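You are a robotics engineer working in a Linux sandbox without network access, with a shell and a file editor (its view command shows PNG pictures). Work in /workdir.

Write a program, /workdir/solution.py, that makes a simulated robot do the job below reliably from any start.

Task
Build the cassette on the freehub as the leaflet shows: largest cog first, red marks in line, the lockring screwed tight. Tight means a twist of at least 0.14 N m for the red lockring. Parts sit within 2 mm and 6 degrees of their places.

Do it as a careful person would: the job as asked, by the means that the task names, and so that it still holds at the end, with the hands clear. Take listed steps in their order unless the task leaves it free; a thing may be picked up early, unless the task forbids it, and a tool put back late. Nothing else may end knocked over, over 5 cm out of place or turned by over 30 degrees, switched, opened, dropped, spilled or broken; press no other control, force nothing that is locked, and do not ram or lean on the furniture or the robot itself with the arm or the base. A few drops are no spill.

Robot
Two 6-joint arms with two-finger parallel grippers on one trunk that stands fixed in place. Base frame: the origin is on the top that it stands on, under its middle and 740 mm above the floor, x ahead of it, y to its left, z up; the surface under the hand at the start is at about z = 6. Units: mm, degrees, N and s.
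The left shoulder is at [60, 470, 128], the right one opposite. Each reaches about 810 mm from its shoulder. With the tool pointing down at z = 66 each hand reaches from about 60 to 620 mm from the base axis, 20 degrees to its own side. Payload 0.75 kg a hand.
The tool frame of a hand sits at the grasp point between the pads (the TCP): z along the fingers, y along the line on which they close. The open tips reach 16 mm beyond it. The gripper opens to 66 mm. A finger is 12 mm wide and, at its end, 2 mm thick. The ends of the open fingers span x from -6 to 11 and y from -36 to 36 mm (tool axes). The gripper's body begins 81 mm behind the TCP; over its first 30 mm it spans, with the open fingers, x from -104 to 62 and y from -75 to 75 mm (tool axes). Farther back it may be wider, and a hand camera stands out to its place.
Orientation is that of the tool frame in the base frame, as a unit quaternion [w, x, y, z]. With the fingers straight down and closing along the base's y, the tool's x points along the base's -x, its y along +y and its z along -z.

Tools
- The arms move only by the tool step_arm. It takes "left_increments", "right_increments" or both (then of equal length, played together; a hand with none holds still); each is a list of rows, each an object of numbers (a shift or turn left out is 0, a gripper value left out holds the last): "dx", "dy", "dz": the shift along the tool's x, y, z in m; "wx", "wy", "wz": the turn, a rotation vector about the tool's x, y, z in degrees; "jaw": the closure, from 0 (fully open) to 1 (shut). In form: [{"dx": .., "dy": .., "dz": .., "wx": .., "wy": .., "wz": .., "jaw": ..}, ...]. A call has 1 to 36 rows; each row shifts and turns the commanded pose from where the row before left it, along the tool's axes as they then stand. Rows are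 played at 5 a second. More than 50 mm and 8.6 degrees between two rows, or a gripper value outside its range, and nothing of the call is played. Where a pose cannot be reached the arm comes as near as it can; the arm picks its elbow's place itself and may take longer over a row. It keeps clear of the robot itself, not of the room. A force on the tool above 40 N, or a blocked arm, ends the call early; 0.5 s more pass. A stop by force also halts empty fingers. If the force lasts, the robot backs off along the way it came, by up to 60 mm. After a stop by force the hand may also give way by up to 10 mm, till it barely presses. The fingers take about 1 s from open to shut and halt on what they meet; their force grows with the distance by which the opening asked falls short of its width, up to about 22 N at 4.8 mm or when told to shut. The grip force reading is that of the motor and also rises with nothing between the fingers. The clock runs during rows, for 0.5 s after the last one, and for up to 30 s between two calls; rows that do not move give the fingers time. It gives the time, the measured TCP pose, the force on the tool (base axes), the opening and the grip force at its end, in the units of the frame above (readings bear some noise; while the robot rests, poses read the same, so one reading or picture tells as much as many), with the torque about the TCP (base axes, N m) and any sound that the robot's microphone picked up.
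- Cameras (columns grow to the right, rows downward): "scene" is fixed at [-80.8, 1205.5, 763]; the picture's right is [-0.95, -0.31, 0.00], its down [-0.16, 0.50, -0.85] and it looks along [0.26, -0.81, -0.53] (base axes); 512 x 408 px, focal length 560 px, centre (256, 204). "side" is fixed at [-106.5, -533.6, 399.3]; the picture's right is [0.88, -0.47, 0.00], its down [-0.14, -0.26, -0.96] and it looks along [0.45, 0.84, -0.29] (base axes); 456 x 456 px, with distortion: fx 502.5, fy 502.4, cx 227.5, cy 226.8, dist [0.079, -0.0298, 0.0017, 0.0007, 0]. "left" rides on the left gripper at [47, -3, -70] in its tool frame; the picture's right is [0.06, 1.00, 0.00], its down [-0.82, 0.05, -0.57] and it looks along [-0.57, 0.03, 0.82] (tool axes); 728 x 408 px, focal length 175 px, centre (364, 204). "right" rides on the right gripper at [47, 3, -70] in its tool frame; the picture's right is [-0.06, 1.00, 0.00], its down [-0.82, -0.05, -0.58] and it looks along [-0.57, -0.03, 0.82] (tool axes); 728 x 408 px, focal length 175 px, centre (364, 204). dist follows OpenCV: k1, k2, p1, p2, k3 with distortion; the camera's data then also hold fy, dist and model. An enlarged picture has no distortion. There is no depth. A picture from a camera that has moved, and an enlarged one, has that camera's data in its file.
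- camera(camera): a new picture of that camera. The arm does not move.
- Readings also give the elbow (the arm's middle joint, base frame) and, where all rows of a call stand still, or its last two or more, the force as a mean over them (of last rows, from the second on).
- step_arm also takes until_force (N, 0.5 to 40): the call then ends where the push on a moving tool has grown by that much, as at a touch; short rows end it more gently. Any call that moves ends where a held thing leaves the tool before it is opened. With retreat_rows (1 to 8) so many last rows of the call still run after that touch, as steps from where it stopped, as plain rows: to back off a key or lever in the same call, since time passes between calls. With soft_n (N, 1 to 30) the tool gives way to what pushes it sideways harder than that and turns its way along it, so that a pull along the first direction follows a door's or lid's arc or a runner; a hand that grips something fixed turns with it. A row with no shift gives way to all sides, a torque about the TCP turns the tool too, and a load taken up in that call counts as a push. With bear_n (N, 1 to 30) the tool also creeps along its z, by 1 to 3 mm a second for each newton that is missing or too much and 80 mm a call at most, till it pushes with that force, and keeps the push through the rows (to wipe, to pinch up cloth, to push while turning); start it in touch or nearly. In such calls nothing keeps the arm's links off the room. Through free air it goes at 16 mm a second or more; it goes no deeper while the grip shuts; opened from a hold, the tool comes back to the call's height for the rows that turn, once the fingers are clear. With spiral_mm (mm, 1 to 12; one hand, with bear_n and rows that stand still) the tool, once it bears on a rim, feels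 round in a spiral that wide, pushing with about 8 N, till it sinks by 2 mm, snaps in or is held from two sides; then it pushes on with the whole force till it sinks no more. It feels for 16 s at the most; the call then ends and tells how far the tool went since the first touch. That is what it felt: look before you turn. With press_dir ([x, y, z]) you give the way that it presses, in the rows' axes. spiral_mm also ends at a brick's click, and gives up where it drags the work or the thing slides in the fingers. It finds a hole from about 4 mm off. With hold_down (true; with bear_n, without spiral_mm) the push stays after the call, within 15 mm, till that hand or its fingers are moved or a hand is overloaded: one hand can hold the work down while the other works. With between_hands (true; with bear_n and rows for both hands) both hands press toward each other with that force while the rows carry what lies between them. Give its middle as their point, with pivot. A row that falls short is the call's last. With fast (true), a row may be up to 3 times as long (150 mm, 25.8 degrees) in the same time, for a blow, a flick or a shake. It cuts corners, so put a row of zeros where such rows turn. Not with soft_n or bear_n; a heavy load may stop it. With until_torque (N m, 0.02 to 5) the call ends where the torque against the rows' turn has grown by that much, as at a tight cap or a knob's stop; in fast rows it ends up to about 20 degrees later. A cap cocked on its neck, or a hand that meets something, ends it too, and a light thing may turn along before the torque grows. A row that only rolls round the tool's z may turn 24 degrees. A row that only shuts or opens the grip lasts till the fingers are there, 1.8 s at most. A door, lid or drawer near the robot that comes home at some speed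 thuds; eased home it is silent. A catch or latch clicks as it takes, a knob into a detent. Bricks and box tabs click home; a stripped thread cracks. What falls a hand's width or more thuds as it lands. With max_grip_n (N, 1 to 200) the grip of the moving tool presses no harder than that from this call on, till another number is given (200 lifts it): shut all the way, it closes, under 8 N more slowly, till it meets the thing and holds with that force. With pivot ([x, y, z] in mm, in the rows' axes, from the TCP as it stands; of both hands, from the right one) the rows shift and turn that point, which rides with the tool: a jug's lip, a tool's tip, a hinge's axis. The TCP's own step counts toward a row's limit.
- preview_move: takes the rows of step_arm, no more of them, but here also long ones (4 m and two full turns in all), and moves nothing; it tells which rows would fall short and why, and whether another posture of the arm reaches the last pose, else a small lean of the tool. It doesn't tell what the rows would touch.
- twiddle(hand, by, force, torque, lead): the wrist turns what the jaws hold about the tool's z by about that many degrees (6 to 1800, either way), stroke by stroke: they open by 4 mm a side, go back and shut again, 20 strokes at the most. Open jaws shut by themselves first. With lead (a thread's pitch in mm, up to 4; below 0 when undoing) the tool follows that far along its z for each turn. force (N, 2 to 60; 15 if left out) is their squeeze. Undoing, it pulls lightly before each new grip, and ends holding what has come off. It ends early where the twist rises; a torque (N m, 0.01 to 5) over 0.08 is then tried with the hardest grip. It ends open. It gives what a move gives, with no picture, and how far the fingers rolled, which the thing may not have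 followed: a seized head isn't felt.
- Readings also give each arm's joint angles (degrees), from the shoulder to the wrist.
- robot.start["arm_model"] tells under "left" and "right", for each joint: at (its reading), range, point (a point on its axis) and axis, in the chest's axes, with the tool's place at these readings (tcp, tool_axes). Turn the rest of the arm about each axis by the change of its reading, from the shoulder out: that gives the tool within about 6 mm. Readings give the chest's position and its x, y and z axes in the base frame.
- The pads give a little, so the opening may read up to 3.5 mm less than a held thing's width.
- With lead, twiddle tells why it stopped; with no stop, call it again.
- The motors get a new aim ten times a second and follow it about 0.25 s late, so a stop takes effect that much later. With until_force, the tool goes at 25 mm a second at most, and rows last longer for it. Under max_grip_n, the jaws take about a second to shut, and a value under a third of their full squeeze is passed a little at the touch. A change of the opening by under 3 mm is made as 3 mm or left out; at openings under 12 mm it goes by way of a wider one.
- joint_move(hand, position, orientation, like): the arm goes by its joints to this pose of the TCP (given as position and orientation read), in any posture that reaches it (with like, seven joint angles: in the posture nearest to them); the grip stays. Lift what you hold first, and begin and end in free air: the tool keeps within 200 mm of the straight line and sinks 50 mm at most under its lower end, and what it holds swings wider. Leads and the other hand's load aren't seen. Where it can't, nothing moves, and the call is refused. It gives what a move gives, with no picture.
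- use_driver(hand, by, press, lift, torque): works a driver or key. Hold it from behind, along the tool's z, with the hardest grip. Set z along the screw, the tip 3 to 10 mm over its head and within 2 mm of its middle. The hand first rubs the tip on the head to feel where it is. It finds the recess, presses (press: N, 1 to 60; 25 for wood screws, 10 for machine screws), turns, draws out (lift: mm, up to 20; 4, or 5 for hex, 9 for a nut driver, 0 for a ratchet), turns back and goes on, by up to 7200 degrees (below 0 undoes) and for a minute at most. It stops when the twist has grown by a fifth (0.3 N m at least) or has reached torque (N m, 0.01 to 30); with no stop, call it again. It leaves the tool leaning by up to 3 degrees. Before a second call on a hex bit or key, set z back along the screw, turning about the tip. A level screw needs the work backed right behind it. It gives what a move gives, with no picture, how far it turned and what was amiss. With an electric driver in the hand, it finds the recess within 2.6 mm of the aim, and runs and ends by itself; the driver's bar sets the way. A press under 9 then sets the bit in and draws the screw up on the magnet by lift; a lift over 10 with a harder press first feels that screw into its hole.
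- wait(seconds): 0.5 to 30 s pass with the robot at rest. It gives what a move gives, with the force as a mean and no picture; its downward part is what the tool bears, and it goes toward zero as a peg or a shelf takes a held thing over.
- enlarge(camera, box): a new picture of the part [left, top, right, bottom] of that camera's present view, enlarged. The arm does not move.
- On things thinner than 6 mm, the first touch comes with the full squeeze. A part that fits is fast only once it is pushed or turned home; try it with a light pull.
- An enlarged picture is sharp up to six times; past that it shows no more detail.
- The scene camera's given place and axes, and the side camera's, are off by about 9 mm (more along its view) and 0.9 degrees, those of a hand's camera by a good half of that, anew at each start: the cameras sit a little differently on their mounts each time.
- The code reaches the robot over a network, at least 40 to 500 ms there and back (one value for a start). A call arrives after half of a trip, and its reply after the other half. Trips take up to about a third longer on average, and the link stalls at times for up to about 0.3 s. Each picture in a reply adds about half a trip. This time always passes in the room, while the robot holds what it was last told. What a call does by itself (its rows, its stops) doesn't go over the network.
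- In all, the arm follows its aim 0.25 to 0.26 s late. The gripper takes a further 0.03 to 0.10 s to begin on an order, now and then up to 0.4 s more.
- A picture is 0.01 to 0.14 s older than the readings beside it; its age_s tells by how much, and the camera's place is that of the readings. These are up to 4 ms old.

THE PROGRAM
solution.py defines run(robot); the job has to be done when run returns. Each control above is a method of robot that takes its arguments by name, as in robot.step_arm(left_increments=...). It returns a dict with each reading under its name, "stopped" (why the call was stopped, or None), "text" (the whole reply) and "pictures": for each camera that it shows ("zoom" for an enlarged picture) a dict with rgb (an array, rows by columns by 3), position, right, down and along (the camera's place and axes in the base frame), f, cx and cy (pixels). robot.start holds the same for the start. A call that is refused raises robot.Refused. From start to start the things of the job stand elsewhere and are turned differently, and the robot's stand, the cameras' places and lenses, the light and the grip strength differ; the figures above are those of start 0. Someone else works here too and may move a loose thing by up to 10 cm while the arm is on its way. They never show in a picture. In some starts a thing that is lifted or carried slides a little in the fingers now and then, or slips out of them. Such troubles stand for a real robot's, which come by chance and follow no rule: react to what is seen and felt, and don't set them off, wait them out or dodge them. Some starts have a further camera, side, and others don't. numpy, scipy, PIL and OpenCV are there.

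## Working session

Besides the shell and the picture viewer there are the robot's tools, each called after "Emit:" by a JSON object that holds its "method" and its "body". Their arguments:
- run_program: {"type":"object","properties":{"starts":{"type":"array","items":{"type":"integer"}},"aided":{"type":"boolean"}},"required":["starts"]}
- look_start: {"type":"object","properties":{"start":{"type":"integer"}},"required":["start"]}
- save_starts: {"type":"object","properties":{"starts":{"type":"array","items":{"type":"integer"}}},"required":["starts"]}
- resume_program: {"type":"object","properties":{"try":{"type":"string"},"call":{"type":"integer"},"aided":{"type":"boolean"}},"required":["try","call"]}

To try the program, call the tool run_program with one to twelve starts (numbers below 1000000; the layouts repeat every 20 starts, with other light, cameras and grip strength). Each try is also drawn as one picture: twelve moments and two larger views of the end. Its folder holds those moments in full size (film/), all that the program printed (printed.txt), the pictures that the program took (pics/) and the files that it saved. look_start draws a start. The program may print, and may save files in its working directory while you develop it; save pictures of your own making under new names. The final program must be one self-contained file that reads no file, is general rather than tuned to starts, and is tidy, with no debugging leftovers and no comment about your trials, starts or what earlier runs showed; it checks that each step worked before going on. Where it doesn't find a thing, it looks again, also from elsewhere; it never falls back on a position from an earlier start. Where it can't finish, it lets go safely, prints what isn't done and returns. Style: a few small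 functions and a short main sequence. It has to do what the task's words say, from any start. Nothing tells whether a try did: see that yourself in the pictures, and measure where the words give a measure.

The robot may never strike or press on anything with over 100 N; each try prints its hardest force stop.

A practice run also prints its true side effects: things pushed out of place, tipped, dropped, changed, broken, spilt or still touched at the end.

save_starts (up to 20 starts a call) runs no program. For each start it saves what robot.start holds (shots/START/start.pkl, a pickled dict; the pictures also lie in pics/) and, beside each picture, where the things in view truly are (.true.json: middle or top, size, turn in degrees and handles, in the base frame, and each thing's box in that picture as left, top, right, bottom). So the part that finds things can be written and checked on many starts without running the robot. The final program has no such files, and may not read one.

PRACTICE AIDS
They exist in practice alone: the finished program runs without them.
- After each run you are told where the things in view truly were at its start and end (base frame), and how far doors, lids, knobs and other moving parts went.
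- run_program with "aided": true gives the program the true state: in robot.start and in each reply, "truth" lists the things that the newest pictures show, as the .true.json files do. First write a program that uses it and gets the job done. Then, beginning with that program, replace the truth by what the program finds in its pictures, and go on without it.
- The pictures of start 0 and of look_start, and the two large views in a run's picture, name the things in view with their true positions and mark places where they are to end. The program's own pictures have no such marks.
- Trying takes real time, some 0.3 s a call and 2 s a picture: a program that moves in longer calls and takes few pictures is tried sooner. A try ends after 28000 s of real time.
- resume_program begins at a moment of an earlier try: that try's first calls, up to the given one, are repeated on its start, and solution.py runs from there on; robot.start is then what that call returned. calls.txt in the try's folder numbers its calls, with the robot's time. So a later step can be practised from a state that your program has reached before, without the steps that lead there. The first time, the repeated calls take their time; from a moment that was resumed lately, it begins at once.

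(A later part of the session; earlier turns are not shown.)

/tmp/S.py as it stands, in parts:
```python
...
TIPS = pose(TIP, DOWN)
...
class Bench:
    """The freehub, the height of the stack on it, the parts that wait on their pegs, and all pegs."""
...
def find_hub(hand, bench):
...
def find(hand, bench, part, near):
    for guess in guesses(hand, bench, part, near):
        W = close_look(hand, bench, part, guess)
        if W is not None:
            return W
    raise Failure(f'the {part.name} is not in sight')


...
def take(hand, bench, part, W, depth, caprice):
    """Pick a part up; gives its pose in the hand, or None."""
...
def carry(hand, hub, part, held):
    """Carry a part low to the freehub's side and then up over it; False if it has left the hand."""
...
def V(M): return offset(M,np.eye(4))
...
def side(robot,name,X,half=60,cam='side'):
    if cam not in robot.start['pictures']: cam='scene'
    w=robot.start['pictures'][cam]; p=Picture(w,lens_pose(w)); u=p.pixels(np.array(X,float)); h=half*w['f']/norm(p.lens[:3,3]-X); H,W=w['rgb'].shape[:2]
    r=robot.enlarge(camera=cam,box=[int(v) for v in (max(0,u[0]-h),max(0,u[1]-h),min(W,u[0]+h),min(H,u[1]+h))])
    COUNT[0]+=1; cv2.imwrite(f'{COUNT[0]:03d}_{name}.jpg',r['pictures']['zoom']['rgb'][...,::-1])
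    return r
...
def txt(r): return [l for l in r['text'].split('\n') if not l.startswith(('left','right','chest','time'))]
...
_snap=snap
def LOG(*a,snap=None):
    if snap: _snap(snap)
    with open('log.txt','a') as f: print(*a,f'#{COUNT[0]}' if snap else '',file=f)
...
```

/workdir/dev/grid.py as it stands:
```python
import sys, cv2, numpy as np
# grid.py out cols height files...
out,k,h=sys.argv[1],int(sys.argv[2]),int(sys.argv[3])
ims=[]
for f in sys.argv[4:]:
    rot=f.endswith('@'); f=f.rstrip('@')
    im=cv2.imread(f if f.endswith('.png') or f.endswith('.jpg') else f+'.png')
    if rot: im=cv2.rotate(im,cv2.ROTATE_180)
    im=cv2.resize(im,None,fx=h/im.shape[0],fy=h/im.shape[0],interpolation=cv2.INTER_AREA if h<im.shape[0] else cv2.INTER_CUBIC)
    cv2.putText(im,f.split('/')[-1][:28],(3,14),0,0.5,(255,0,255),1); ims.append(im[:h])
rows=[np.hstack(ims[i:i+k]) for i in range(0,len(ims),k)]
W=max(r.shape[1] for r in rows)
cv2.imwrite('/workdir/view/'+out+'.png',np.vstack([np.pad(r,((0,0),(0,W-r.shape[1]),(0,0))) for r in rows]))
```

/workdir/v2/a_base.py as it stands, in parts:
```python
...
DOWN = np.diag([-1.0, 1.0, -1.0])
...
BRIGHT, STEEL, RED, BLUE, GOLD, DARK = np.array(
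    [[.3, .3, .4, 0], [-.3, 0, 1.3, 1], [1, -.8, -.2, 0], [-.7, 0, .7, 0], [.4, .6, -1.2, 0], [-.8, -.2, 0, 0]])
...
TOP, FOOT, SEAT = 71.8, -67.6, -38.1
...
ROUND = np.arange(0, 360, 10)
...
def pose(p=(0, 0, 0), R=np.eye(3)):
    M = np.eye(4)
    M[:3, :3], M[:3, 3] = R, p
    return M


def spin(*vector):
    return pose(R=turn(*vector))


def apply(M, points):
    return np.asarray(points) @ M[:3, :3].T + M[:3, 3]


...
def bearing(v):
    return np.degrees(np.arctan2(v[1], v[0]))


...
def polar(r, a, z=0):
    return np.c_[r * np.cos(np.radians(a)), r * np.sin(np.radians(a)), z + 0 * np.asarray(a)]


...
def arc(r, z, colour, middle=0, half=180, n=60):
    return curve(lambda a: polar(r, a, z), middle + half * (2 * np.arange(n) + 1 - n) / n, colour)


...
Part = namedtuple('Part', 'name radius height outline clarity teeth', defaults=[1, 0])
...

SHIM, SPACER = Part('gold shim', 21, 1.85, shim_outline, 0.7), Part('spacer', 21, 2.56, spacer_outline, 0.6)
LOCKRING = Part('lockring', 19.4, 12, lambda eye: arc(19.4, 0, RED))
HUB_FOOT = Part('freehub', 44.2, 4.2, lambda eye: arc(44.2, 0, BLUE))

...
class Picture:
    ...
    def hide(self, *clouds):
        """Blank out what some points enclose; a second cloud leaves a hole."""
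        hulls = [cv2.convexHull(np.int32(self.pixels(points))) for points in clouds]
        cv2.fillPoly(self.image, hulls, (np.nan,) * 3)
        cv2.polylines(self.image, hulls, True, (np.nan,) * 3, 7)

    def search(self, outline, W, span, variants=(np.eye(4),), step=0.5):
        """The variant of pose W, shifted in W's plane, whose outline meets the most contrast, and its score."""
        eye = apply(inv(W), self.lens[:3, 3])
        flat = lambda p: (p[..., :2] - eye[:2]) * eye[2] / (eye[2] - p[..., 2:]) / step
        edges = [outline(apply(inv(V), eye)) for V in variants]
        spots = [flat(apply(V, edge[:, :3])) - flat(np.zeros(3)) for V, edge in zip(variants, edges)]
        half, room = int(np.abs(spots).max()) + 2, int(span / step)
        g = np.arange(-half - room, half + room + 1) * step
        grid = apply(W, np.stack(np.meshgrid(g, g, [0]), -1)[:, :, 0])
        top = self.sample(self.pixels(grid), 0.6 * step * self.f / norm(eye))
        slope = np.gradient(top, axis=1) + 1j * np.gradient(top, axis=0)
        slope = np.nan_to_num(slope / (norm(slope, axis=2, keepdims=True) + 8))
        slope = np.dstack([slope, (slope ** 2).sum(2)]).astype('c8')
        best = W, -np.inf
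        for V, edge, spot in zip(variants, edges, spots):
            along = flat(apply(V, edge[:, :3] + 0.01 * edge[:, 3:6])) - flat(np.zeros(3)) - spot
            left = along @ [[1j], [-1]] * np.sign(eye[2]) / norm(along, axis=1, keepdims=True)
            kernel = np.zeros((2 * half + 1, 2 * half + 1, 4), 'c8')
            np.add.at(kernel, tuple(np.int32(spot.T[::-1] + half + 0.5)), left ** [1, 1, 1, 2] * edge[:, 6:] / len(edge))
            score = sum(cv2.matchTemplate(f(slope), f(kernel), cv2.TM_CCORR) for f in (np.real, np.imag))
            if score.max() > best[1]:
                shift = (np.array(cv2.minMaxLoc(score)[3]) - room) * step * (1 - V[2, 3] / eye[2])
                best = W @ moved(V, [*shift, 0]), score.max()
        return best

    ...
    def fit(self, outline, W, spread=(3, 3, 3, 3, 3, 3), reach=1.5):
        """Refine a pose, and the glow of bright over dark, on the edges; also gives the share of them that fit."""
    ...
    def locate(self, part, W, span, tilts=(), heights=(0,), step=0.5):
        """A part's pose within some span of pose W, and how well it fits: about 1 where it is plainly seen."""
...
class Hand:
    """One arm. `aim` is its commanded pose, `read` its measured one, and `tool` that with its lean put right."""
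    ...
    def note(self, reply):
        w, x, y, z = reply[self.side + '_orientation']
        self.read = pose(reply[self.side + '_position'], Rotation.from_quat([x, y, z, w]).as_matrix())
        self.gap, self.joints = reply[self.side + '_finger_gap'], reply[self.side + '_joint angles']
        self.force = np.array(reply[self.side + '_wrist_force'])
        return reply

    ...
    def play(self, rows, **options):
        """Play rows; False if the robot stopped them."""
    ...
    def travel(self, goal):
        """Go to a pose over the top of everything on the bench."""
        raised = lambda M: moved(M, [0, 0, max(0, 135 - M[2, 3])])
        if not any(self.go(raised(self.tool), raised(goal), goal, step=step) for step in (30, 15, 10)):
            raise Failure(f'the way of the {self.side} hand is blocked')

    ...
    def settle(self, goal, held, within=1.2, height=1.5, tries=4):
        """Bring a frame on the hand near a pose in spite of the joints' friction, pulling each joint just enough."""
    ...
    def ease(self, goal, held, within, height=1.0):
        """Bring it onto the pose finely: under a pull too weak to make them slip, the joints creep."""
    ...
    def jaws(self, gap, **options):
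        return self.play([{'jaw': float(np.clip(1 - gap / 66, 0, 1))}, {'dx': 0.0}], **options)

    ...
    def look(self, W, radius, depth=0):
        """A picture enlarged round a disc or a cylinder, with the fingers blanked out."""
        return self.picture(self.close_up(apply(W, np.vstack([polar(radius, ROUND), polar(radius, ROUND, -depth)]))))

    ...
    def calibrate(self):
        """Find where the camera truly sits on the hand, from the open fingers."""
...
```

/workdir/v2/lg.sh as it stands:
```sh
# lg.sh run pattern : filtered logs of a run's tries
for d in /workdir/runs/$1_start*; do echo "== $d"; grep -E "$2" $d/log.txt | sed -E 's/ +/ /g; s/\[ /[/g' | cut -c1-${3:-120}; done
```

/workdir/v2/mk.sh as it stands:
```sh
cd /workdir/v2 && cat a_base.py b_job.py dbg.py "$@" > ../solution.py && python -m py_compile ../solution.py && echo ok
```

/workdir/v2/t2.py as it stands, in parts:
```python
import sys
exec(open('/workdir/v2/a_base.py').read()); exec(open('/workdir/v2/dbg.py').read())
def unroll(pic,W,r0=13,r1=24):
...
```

View /workdir/view/out.png

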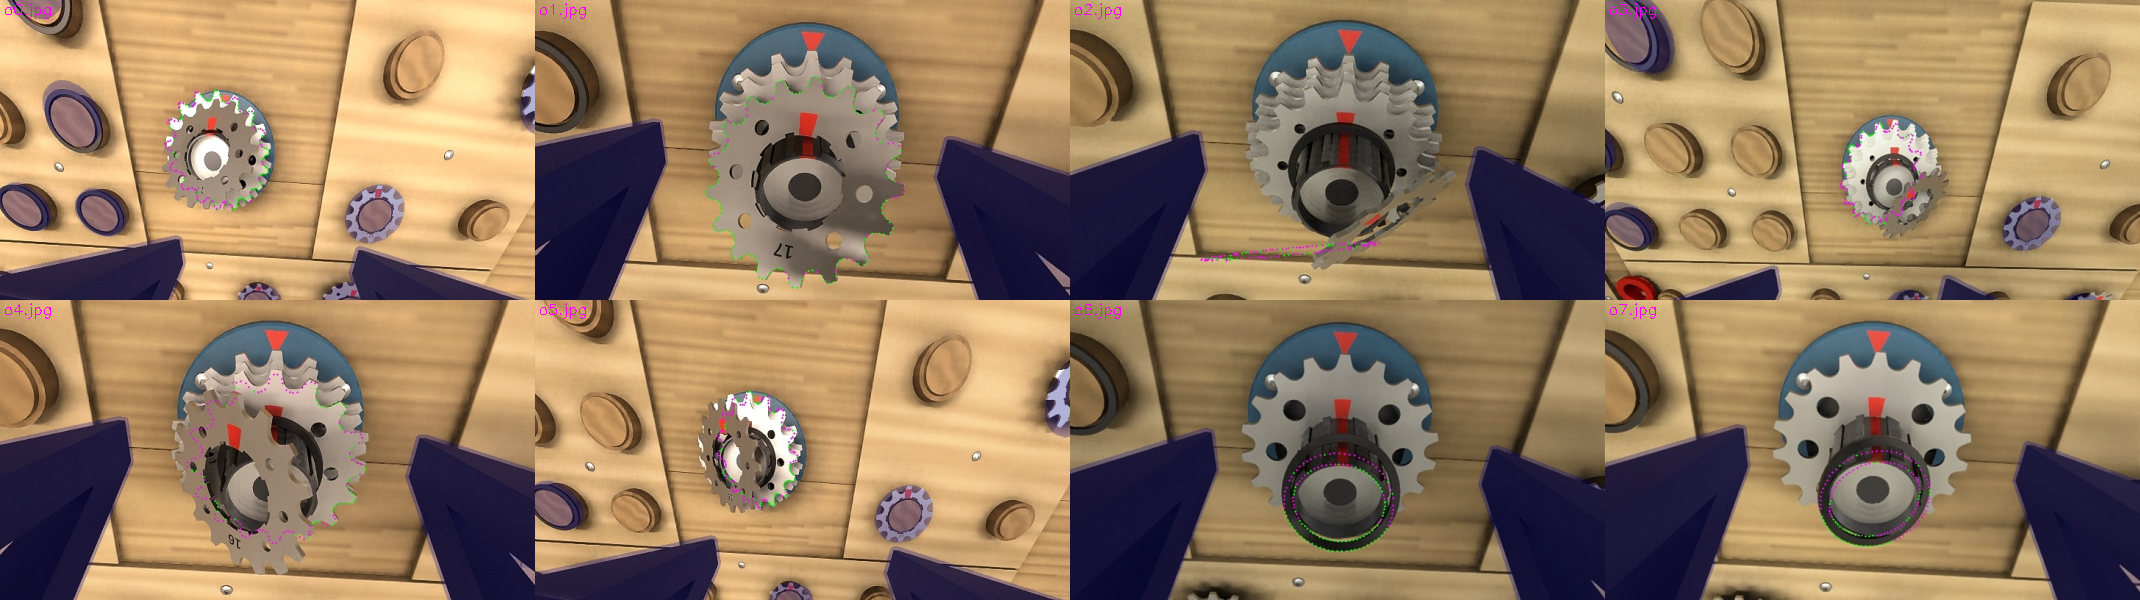

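View /workdir/start0/pics/000_scene.png

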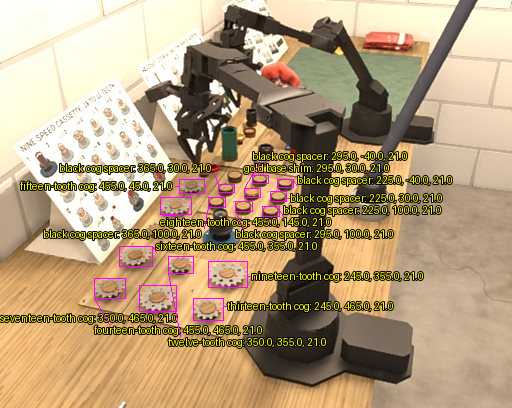

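```bash
cd /workdir; ls runs/013_start19 runs/014_start19 runs/013_start19/pics | head -80; cat v2/x1.py | head -60
```

```text
runs/013_start19:
001_s.jpg
002_s.jpg
003_ring.jpg
004_ring.jpg
005_ring.jpg
006_over.jpg
007_dropped.jpg
008_s.jpg
009_ring.jpg
010_ring.jpg
011_ring.jpg
012_over.jpg
013_dropped.jpg
014_s.jpg
015_ring.jpg
016_ring.jpg
017_ring.jpg
018_over.jpg
019_dropped.jpg
020_s.jpg
021_ring.jpg
022_ring.jpg
023_ring.jpg
024_over.jpg
025_dropped.jpg
026_s.jpg
027_ring.jpg
028_ring.jpg
029_ring.jpg
030_over.jpg
031_dropped.jpg
032_s.jpg
calls.txt
film
film.png
kept.pkl
lock10.jpg
lock6.jpg
lock7.jpg
lock8.jpg
lock9.jpg
pics
printed.txt
solution.py

runs/013_start19/pics:
000_left.json
000_left.png
000_right.json
000_right.png
000_scene.json
000_scene.png
000_side.json
000_side.png
001_left.json
001_left.png
002_zoom.json
002_zoom.png
004_zoom.json
004_zoom.png
005_zoom.json
005_zoom.png
007_zoom.json
007_zoom.png
009_zoom.json
009_zoom.png
012_zoom.json
012_zoom.png
014_zoom.json
014_zoom.png
016_left.json
016_left.png
018_zoom.json
018_zoom.png
021_zoom.json
021_zoom.png
023_zoom.json
023_zoom.png
025_zoom.json

def c_force(h, goal, held, gain, most, stiff, dwell, tol=0.15, trace=None, pre=(1.0, 1.0, 6)):
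    h.settle(goal, held, *pre)
    for k in range(34):
        miss, F = offset(goal, h.tool @ held), np.array(h.reply['left_wrist_force'])
        B = turn(0, 0, bearing(h.read[:3, 3] - h.shoulder))
        m, f = miss[:3] @ B, F @ B
        if trace is not None: trace.append(np.r_[m, f])
        if norm(miss[:2]) < tol: return True
        want = np.clip(np.array(gain) * m, -np.array(most), most)
        h.play(h.rows(moved(h.aim, B @ ((want + f) / stiff))) + [{'dx': 0.0}] * int(2 + dwell * min(1, norm(m[:2]))))

def run(robot):
    left, right = Hand(robot, 'left'), Hand(robot, 'right')
    right.travel(pose([300, -330, 260], DOWN))
    h = left; rng = np.random.default_rng(0)
    held = TIPS @ pose([0, 22, 0])
    for name, args in (('A', ((20, 4, 1), (6, 1.2, 2), (8, 5, 5), 8)), ('B', ((20, 4, 0), (7, 1.5, 2), (12, 7, 8), 8)), ('C', ((25, 5, 0), (5, 1.0, 2), (8, 5, 5), 14))):
        res = []
        for i in range(7):
            G = pose([310 + rng.normal(), 215 + rng.normal(), 95])
            h.go(moved(G, [rng.normal() * 30, rng.normal() * 30, 40]) @ inv(held), moved(G, [0, 0, 20]) @ inv(held))
            h.settle(moved(G, [1, -2, 10]), held, 1, 2, 4)
            c0 = CALLS[0]; t0 = h.reply['time']; tr = []
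            ok = c_force(h, G, held, *args, trace=tr)
            n = CALLS[0] - c0; m0 = offset(G, h.tool @ held); t = h.reply['time'] - t0
            h.note(robot.wait(seconds=0.5)); m1 = offset(G, h.tool @ held)
            res.append(f'{n}/{t:.0f}s:{norm(m0[:2]):.2f}>{norm(m1[:2]):.2f},z{m1[2]:.1f}')
            if tr: LOG('   ', name, ' '.join(f'({t[0]:.1f},{t[1]:.1f}|{t[3]:.0f},{t[4]:.1f})' for t in tr))
        LOG(name, '  '.join(res))
```

```bash
cd /workdir; python dev/grid.py out 3 420 runs/013_start19/lock{6,7,8,9,10}.jpg runs/012_start2/pics/000_scene.png
```

```text
(no output)
```

View /workdir/view/out.png

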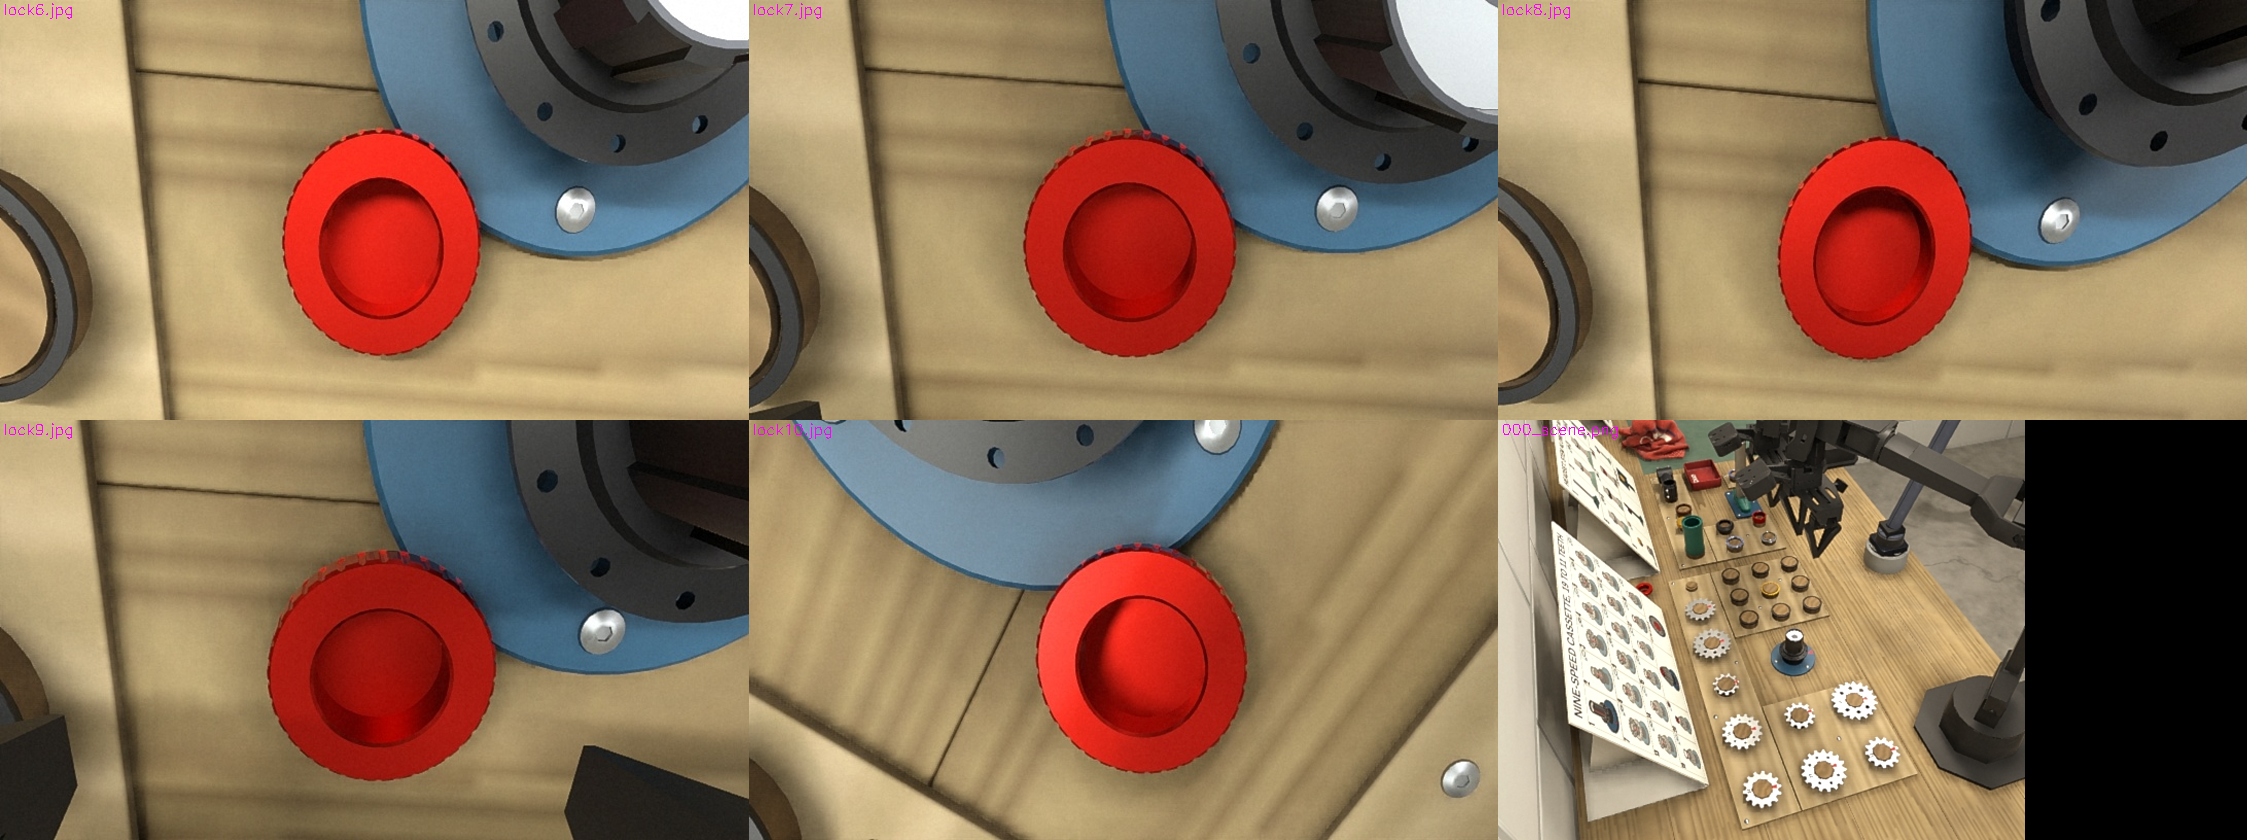

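```bash
cd /workdir; python - <<'EOF'
import re
s=open('v2/a_base.py').read()
s=s.replace("""        slope = np.gradient(top, axis=1) + 1j * np.gradient(top, axis=0)
        slope = np.nan_to_num(slope / (norm(slope, axis=2, keepdims=True) + 8))
""","""        slope = np.nan_to_num(np.gradient(top, axis=1) + 1j * np.gradient(top, axis=0))
        slope /= norm(slope, axis=2, keepdims=True) + 8
""")
s=s.replace("""LOCKRING = Part('lockring', 19.4, 12, lambda eye: arc(19.4, 0, RED))
""","""LOCKRING = Part('lockring', 19.4, 12, lockring_outline, 0.8)
""")
s=s.replace("""SHIM, SPACER = Part(""","""def lockring_outline(eye):
    return np.vstack([arc(19.1, 0, RED, n=72), arc(12.1, 0, [-.6, 0, 0, 1], n=36)])


SHIM, SPACER = Part(""")
s=s.replace("""        half, room = int(np.abs(spots).max()) + 2, int(span / step)
""","""        half, room = int(min(np.abs(spots).max(), 100 / step)) + 2, int(span / step)
""")
s=s.replace("""            np.add.at(kernel, tuple(np.int32(spot.T[::-1] + half + 0.5)), left""","""            cells = np.int32(spot.T[::-1].clip(-half, half) + half + 0.5)
            np.add.at(kernel, tuple(cells), left""")
open('v2/a_base.py','w').write(s)
EOF
cat > v2/x3.py <<'EOF'

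def rep(h, tag, r):
    h.note(r); LOG(tag, 't', r['time'], V(h.read), 'F', h.force, 'T', r[h.side+'_wrist_torque'], 'gap', h.gap, 'j', h.joints[-1], txt(r))

def lock_look(h, hub, W, tag, span=4):
    pic = h.look(hub, 50, -FOOT)
    W, share = pic.locate(LOCKRING, W, span, (5, 10), (-3, 0, 3))
    _snap(tag)
    pic.hide(apply(W, np.vstack([polar(20, ROUND), polar(20, ROUND, -7)])))
    hub, seen = pic.fit(hub_outline, hub, (2, 2, 2, 1, 1, 0.5))
    LOG(tag, 'in hub', V(inv(hub) @ W), round(share, 2), round(seen, 2), 'in tool', V(inv(h.tool @ pose(R=DOWN)) @ W), snap=tag)
    return hub, W

def run(robot):
    left, right, bench = Hand(robot, 'left'), Hand(robot, 'right'), Bench()
    left.calibrate(); h = left
    right.travel(pose([300, -330, 260], DOWN))
    bench.hub = hub = find_hub(left, bench)
    W = find(h, bench, LOCKRING, hub)
    held = take(h, bench, LOCKRING, W, 6, 0)
    held = held @ spin(0, 0, -bearing((h.tool @ held)[:3, 0]) + bearing((h.tool @ TIPS)[:3, 0]))
    LOG('held', V(inv(TIPS) @ held))
    carry(h, hub, LOCKRING, held)
    over = lambda up: hub @ pose([0, 0, 12 + up])
    h.settle(over(20), held, 1, 2)
    hub, W = lock_look(h, hub, h.tool @ held, 'high'); held = inv(h.tool) @ W
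    side(robot, 'side', hub[:3, 3] + [0, 0, 10], 35)
    for k in range(3):
        h.ease(over(2), held, 0.2)
        hub, W = lock_look(h, hub, h.tool @ held, 'low'); held = inv(h.tool) @ W
    side(robot, 'side', hub[:3, 3] + [0, 0, 10], 35)
    LOG('CALL', CALLS[0])
    h.jaws(50)
    hub, W = lock_look(h, hub, over(-2), 'dropped')
    side(robot, 'side', hub[:3, 3] + [0, 0, 10], 35)
    G = pose([1.5, 0, 17.1], DOWN)
    h.settle(pose(W[:3, 3] - [0, 0, 5]), G, 0.7, 0.7, 6)
    hub, W = lock_look(h, hub, W, 'regrip')
    for k in range(5):
        rep(h, 'twiddle', robot.twiddle(hand='left', by=360, force=15, torque=0.2, lead=1.0))
        hub, W = lock_look(h, hub, W, 'turned')
    side(robot, 'side', hub[:3, 3] + [0, 0, 10], 35)
EOF
sh v2/mk.sh x3.py
```

```text
ok
```

Emit:
{"method": "run_program", "body": {"starts": [19]}}

```text
start 19: the program ran to its end; ended at 396 s after 107 calls; force stops 0; side effects: none; picture: runs/031_start19/film.png
truly, at the start (base frame, mm): gold base shim middle [295.0, 30.0, 21.0], turned -90.0 degrees; nineteen-tooth cog middle [245.0, 355.0, 21.0], turned -98.0 degrees; black cog spacer middle [225.0, 100.0, 21.0], turned -90.0 degrees; eighteen-tooth cog middle [455.0, 145.0, 21.0], turned -91.0 degrees; black cog spacer middle [225.0, 30.0, 21.0], turned -90.0 degrees; seventeen-tooth cog middle [350.0, 465.0, 21.0], turned -84.0 degrees; black cog spacer middle [225.0, -40.0, 21.0], turned -90.0 degrees; sixteen-tooth cog middle [455.0, 355.0, 21.0], turned -94.0 degrees; black cog spacer middle [295.0, 100.0, 21.0], turned -90.0 degrees; fifteen-tooth cog middle [455.0, 45.0, 21.0], turned -87.0 degrees; black cog spacer middle [295.0, -40.0, 21.0], turned -90.0 degrees; fourteen-tooth cog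 middle [455.0, 465.0, 21.0], turned -97.0 degrees; black cog spacer middle [365.0, 100.0, 21.0], turned -90.0 degrees; thirteen-tooth cog middle [245.0, 465.0, 21.0], turned -90.0 degrees; black cog spacer middle [365.0, 30.0, 21.0], turned -90.0 degrees; twelve-tooth cog middle [350.0, 355.0, 21.0], turned -83.0 degrees
truly, at the end (base frame, mm): gold base shim middle [295.0, 30.0, 21.0], turned -90.0 degrees; nineteen-tooth cog middle [245.0, 355.0, 21.0], turned -98.0 degrees; black cog spacer middle [225.0, 100.0, 21.0], turned -90.0 degrees; eighteen-tooth cog middle [455.0, 145.0, 21.0], turned -91.0 degrees; black cog spacer middle [225.0, 30.0, 21.0], turned -90.0 degrees; seventeen-tooth cog middle [350.0, 465.0, 21.0], turned -84.0 degrees; black cog spacer middle [225.0, -40.0, 21.0], turned -90.0 degrees; sixteen-tooth cog middle [455.0, 355.0, 21.0], turned -94.0 degrees; black cog spacer middle [295.0, 100.0, 21.0], turned -90.0 degrees; fifteen-tooth cog middle [455.0, 45.0, 21.0], turned -87.0 degrees; black cog spacer middle [295.0, -40.0, 21.0], turned -90.0 degrees; fourteen-tooth cog middle [455.0, 465.0, 21.0], turned -97.0 degrees; black cog spacer middle [365.0, 100.0, 21.0], turned -90.0 degrees; thirteen-tooth cog middle [245.0, 465.0, 21.0], turned -90.0 degrees; black cog spacer middle [365.0, 30.0, 21.0], turned -90.0 degrees; twelve-tooth cog middle [350.0, 355.0, 21.0], turned -83.0 degrees
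```

```bash
cd /workdir; sh v2/lg.sh 031 . 330; ls runs/031_start19; python dev/grid.py out 5 300 runs/031_start19/*_{high,low,dropped,side,turned}.jpg
```

```text
== /workdir/runs/031_start19
hub [311.3 219.12 71.08 -0. -0. 2.56] 0.97 #1
 scan [358.55 182.24 6.85 -1.41 1.26 -0.09] 1.18 #2
 found [356.17 179.88 8.92 0.61 3.19 -0.13] 1.06 #3
 near [355.74 180.04 9.8 0.82 1.5 -0.18] 0.74 grip [0. 0. -20.15] 
 near [355.88 180.15 10.38 0.58 1.97 -0.12] 0.74 grip [0.51 -1.64 -20.16] #4
 down True 6 [0.29 0.4 -0.14] [0.3 -0.5 2.8] 
 lifted [-0.09 0.2 6.26 -1.34 -3.21 19.96] 0.71 37.8 #5
held [-0.09 0.2 6.26 -0.76 -3.38 0.01] 
high in hub [1.77 0.73 29.62 0.12 -5.46 -0.12] 0.51 0.91 in tool [-3.42 -0.03 -13.56 -0.85 -8.38 0.03] #7
low in hub [-1.41 -0.37 17.97 0.66 4.96 -0.32] 0.67 0.93 in tool [-5.12 0.04 -9.98 0.01 -2.82 -0.1 ] #10
low in hub [1.33 0.59 11.44 0.42 -4.26 -0.1 ] 0.58 0.93 in tool [-3.62 -0.2 -12.92 0.44 -6.67 -0.05] #12
low in hub [-1.65 0.08 16.96 -0.42 3.65 -0.04] 0.76 0.98 in tool [-5.16 0.02 -9.89 0.1 -2.54 -0.13] #14
CALL 72 
dropped in hub [-1.47 -0.35 7.88 0.65 -0.58 0.13] 0.96 0.99 in tool [-3.74 -0.52 -18.96 1.38 -6.83 0.1 ] #17
regrip in hub [-0.81 0.03 7.5 0.17 -0.65 0.06] 0.76 0.99 in tool [-0.72 0.8 -13.13 0.33 0.21 2.74] #20
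twiddle t 189.1 [311.8 217.7 90.3 -179.06 -2.86 0.72] F [-1.8 1. -1.5] T [-0.12, -0.13, 0.0] gap 58.3 j -132.8 ['fingers rolled: 360.0', 'strokes: 5'] 
turned in hub [-0.31 -0.06 6.64 0.06 1.18 0.05] 0.61 0.77 in tool [-0.19 0.08 -12.52 2.03 0.59 -179.33] #22
twiddle t 229.3 [311.2 217.6 89.7 -178.97 -6.45 0.36] F [4.4 -4.7 0.3] T [0.16, 0.14, -0.01] gap 58.3 j -130.3 ['fingers rolled: 360.0', 'strokes: 3'] 
turned in hub [-0.14 0.16 5.73 -1.51 0.8 0.15] 0.68 0.77 in tool [-0.91 -0.08 -12.86 -1.33 -3.11 178.43] #24
 STOP left the arm has no room for the strokes [310.7, 218.0, 90.9] 
twiddle t 281.9 [310.7 218. 90.9 -176.55 30.65 0.9 ] F [1.1 -1.8 -0.2] T [0.15, 0.1, 0.05] gap 37.5 j -154.3 ['fingers rolled: 142.0', 'strokes: 5', 'stopped: the arm has no room for the strokes'] 
turned in hub [0.26 -0.06 5.61 0.3 0.66 0.13] 0.76 0.76 in tool [-1.45 0.06 -14.25 0.66 0.3 -157.72] #26
 STOP left the arm has no room for the strokes [310.2, 218.3, 90.6] 
twiddle t 323.3 [310.2 218.3 90.6 -173.91 43.21 0.9 ] F [2.3 -1.7 0.2] T [0.13, 0.17, 0.08] gap 37.5 j -162.3 ['fingers rolled: 89.0', 'strokes: 4', 'stopped: the arm has no room for the strokes'] 
turned in hub [0.53 -0.19 5.8 0.22 0.12 0.13] 0.7 0.76 in tool [-2.3 -0.03 -13.63 -0.06 0.32 -149.52] #28
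 STOP left the twist at the wrist rose to the torque asked for [312.6, 217.8, 92.5] 
twiddle t 395.4 [312.6 217.8 92.5 -172.45 -49.12 -0. ] F [-1.3 0.1 0.1] T [0.04, -0.05, -0.06] gap 57.5 j -102.9 ['fingers rolled: 174.0', 'strokes: 6', 'stopped: the twist at the wrist rose to the torque asked for'] 
turned in hub [0.26 0.24 5.93 -0.55 -0.92 0.12] 0.94 0.77 in tool [0.27 -0.28 -15.64 0.79 -1.23 150.77] #30
001_hub.jpg
002_scan.jpg
003_found.jpg
004_near.jpg
005_lifted.jpg
006_high.jpg
007_high.jpg
008_side.jpg
009_low.jpg
010_low.jpg
011_low.jpg
012_low.jpg
013_low.jpg
014_low.jpg
015_side.jpg
016_dropped.jpg
017_dropped.jpg
018_side.jpg
019_regrip.jpg
020_regrip.jpg
021_turned.jpg
022_turned.jpg
023_turned.jpg
024_turned.jpg
025_turned.jpg
026_turned.jpg
027_turned.jpg
028_turned.jpg
029_turned.jpg
030_turned.jpg
031_side.jpg
calls.txt
film
film.png
kept.pkl
log.txt
pics
printed.txt
solution.py
```

View /workdir/view/out.png

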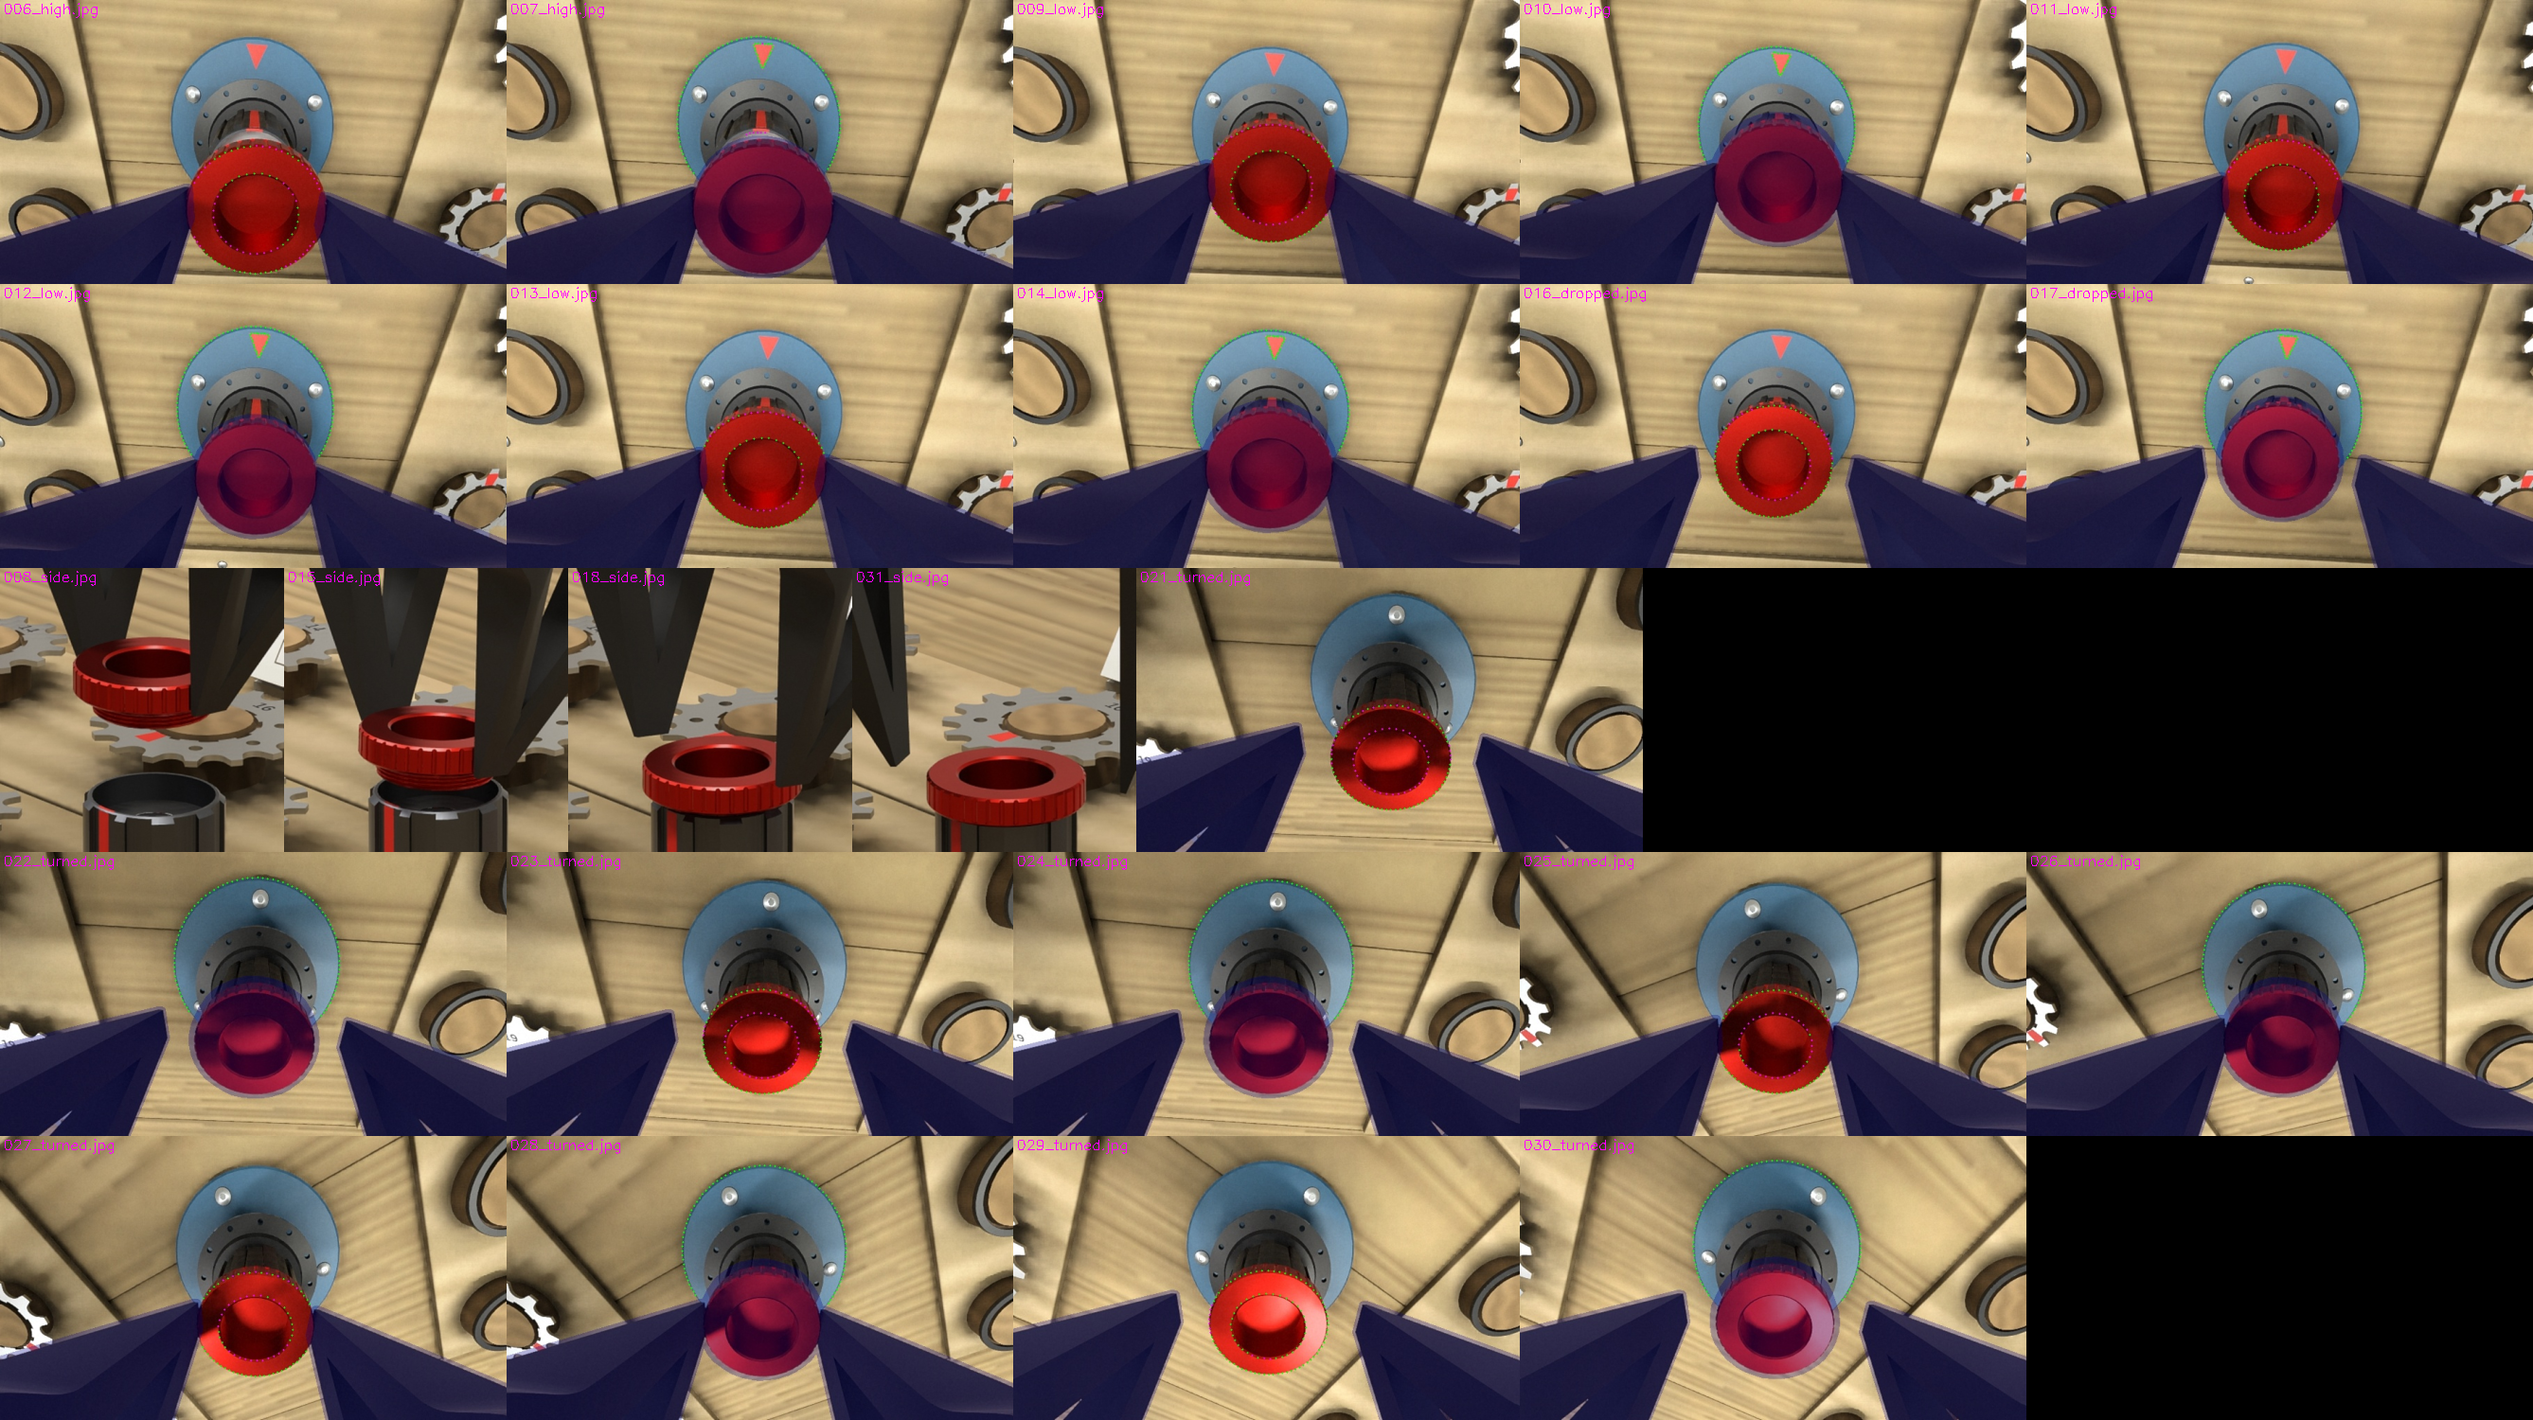

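```bash
cd /workdir; tail -22 runs/031_start19/calls.txt | cut -c1-150
cat > v2/x4.py <<'EOF'

def run(robot):
    h = Hand.__new__(Hand); h.robot, h.side = robot, 'left'; h.note(robot.wait(seconds=0.5)); h.aim = h.read
    def roll(a, **o):
        n = int(abs(a) / 24) + 1
        return h.play([{'wz': a / n}] * n, **o)
    def st(): return f"{h.joints[-1]:.0f}:{h.reply['left_wrist_torque'][2]:.2f}"
    LOG(h.joints, V(h.read))
    for stroke in range(5):
        h.jaws(50, max_grip_n=200)
        roll(-120 - h.joints[-1]); s = [st()]
        h.jaws(0); s.append(f'grip {h.gap} {h.reply["left_finger_force"]} ' + st())
        for k in range(16):
            ok = roll(15); s.append(st())
            t = [t for t in txt(h.reply) if t]
            if t: s.append(str(t))
            if abs(h.reply['left_wrist_torque'][2]) > 0.9 or not ok: break
        LOG(' '.join(s), 'F', h.force, V(h.read)[:3])
        side(robot, 'side', h.read[:3, 3] - [0, 0, 10], 35)
EOF
sh v2/mk.sh x4.py
```

```text
86 140.3 s enlarge
87 141.7 s step_arm
88 141.7 s enlarge
89 142.2 s enlarge
90 143.4 s step_arm
91 144.3 s step_arm
92 145.3 s step_arm
93 146.3 s step_arm
94 147.2 s step_arm
95 148.2 s step_arm
96 148.2 s enlarge
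97 189.1 s twiddle
98 189.1 s enlarge
99 229.3 s twiddle
100 229.4 s enlarge
101 281.9 s twiddle
102 282.0 s enlarge
103 323.3 s twiddle
104 323.3 s enlarge
105 395.4 s twiddle
106 395.4 s enlarge
107 395.9 s enlarge
ok
```

Emit:
{"method": "resume_program", "body": {"try": "031_start19", "call": 96}}

```text
start 19: the program crashed; ended at 169 s after 20 calls; force stops 0; side effects: cas lock is still touched; picture: runs/032_start19/film.png
truly, at the start (base frame, mm): gold base shim middle [295.0, 30.0, 21.0], turned -90.0 degrees; nineteen-tooth cog middle [245.0, 355.0, 21.0], turned -98.0 degrees; black cog spacer middle [225.0, 100.0, 21.0], turned -90.0 degrees; eighteen-tooth cog middle [455.0, 145.0, 21.0], turned -91.0 degrees; black cog spacer middle [225.0, 30.0, 21.0], turned -90.0 degrees; seventeen-tooth cog middle [350.0, 465.0, 21.0], turned -84.0 degrees; black cog spacer middle [225.0, -40.0, 21.0], turned -90.0 degrees; sixteen-tooth cog middle [455.0, 355.0, 21.0], turned -94.0 degrees; black cog spacer middle [295.0, 100.0, 21.0], turned -90.0 degrees; fifteen-tooth cog middle [455.0, 45.0, 21.0], turned -87.0 degrees; black cog spacer middle [295.0, -40.0, 21.0], turned -90.0 degrees; fourteen-tooth cog middle [455.0, 465.0, 21.0], turned -97.0 degrees; black cog spacer middle [365.0, 100.0, 21.0], turned -90.0 degrees; thirteen-tooth cog middle [245.0, 465.0, 21.0], turned -90.0 degrees; black cog spacer middle [365.0, 30.0, 21.0], turned -90.0 degrees; twelve-tooth cog middle [350.0, 355.0, 21.0], turned -83.0 degrees
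truly, at the end (base frame, mm): gold base shim middle [295.0, 30.0, 21.0], turned -90.0 degrees; nineteen-tooth cog middle [245.0, 355.0, 21.0], turned -98.0 degrees; black cog spacer middle [225.0, 100.0, 21.0], turned -90.0 degrees; eighteen-tooth cog middle [455.0, 145.0, 21.0], turned -91.0 degrees; black cog spacer middle [225.0, 30.0, 21.0], turned -90.0 degrees; seventeen-tooth cog middle [350.0, 465.0, 21.0], turned -84.0 degrees; black cog spacer middle [225.0, -40.0, 21.0], turned -90.0 degrees; sixteen-tooth cog middle [455.0, 355.0, 21.0], turned -94.0 degrees; black cog spacer middle [295.0, 100.0, 21.0], turned -90.0 degrees; fifteen-tooth cog middle [455.0, 45.0, 21.0], turned -87.0 degrees; black cog spacer middle [295.0, -40.0, 21.0], turned -90.0 degrees; fourteen-tooth cog middle [455.0, 465.0, 21.0], turned -97.0 degrees; black cog spacer middle [365.0, 100.0, 21.0], turned -90.0 degrees; thirteen-tooth cog middle [245.0, 465.0, 21.0], turned -90.0 degrees; black cog spacer middle [365.0, 30.0, 21.0], turned -90.0 degrees; twelve-tooth cog middle [350.0, 355.0, 21.0], turned -83.0 degrees
Traceback (most recent call last):
  File "solution.py", line 792, in run
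    side(robot, 'side', h.read[:3, 3] - [0, 0, 10], 35)
    ~~~~^^^^^^^^^^^^^^^^^^^^^^^^^^^^^^^^^^^^^^^^^^^^^^^
  File "solution.py", line 744, in side
    w=robot.start['pictures'][cam]; p=Picture(w,lens_pose(w)); u=p.pixels(np.array(X,float)); h=half*w['f']/norm(p.lens[:3,3]-X); H,W=w['rgb'].shape[:2]
      ~~~~~~~~~~~~~~~~~~~~~~~^^^^^
KeyError: 'scene'
```

```bash
cd /workdir; cat runs/032_start19/log.txt; sed -i '/side(robot/d' v2/x4.py; sh v2/mk.sh x4.py
```

```text
[45.2, 5.7, 0.0, 109.9, 0.0, 65.2, 45.0] [ 311.9   216.7    91.5    -0.36 -179.54   -0.72] 
175:-0.06 grip 37.3 32.5 175:-0.07 161:0.03 146:-0.02 131:0.02 116:0.02 100:0.03 86:-0.02 71:0.07 56:0.08 41:0.12 25:0.01 11:0.00 -4:0.08 -19:0.04 -34:0.04 -49:0.00 -64:0.10 F [-6.8  5.4  1.1] [312.  218.9  89.7] 
ok
```

Emit:
{"method": "resume_program", "body": {"try": "031_start19", "call": 96}}

```text
start 19: the program ran to its end; ended at 232 s after 88 calls; force stops 0; side effects: cas lock is still touched; picture: runs/033_start19/film.png
truly, at the start (base frame, mm): gold base shim middle [295.0, 30.0, 21.0], turned -90.0 degrees; nineteen-tooth cog middle [245.0, 355.0, 21.0], turned -98.0 degrees; black cog spacer middle [225.0, 100.0, 21.0], turned -90.0 degrees; eighteen-tooth cog middle [455.0, 145.0, 21.0], turned -91.0 degrees; black cog spacer middle [225.0, 30.0, 21.0], turned -90.0 degrees; seventeen-tooth cog middle [350.0, 465.0, 21.0], turned -84.0 degrees; black cog spacer middle [225.0, -40.0, 21.0], turned -90.0 degrees; sixteen-tooth cog middle [455.0, 355.0, 21.0], turned -94.0 degrees; black cog spacer middle [295.0, 100.0, 21.0], turned -90.0 degrees; fifteen-tooth cog middle [455.0, 45.0, 21.0], turned -87.0 degrees; black cog spacer middle [295.0, -40.0,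 21.0], turned -90.0 degrees; fourteen-tooth cog middle [455.0, 465.0, 21.0], turned -97.0 degrees; black cog spacer middle [365.0, 100.0, 21.0], turned -90.0 degrees; thirteen-tooth cog middle [245.0, 465.0, 21.0], turned -90.0 degrees; black cog spacer middle [365.0, 30.0, 21.0], turned -90.0 degrees; twelve-tooth cog middle [350.0, 355.0, 21.0], turned -83.0 degrees
truly, at the end (base frame, mm): gold base shim middle [295.0, 30.0, 21.0], turned -90.0 degrees; nineteen-tooth cog middle [245.0, 355.0, 21.0], turned -98.0 degrees; black cog spacer middle [225.0, 100.0, 21.0], turned -90.0 degrees; eighteen-tooth cog middle [455.0, 145.0, 21.0], turned -91.0 degrees; black cog spacer middle [225.0, 30.0, 21.0], turned -90.0 degrees; seventeen-tooth cog middle [350.0, 465.0, 21.0], turned -84.0 degrees; black cog spacer middle [225.0, -40.0, 21.0], turned -90.0 degrees; sixteen-tooth cog middle [455.0, 355.0, 21.0], turned -94.0 degrees; black cog spacer middle [295.0, 100.0, 21.0], turned -90.0 degrees; fifteen-tooth cog middle [455.0, 45.0, 21.0], turned -87.0 degrees; black cog spacer middle [295.0, -40.0, 21.0], turned -90.0 degrees; fourteen-tooth cog middle [455.0, 465.0, 21.0], turned -97.0 degrees; black cog spacer middle [365.0, 100.0, 21.0], turned -90.0 degrees; thirteen-tooth cog middle [245.0, 465.0, 21.0], turned -90.0 degrees; black cog spacer middle [365.0, 30.0, 21.0], turned -90.0 degrees; twelve-tooth cog middle [350.0, 355.0, 21.0], turned -83.0 degrees
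```

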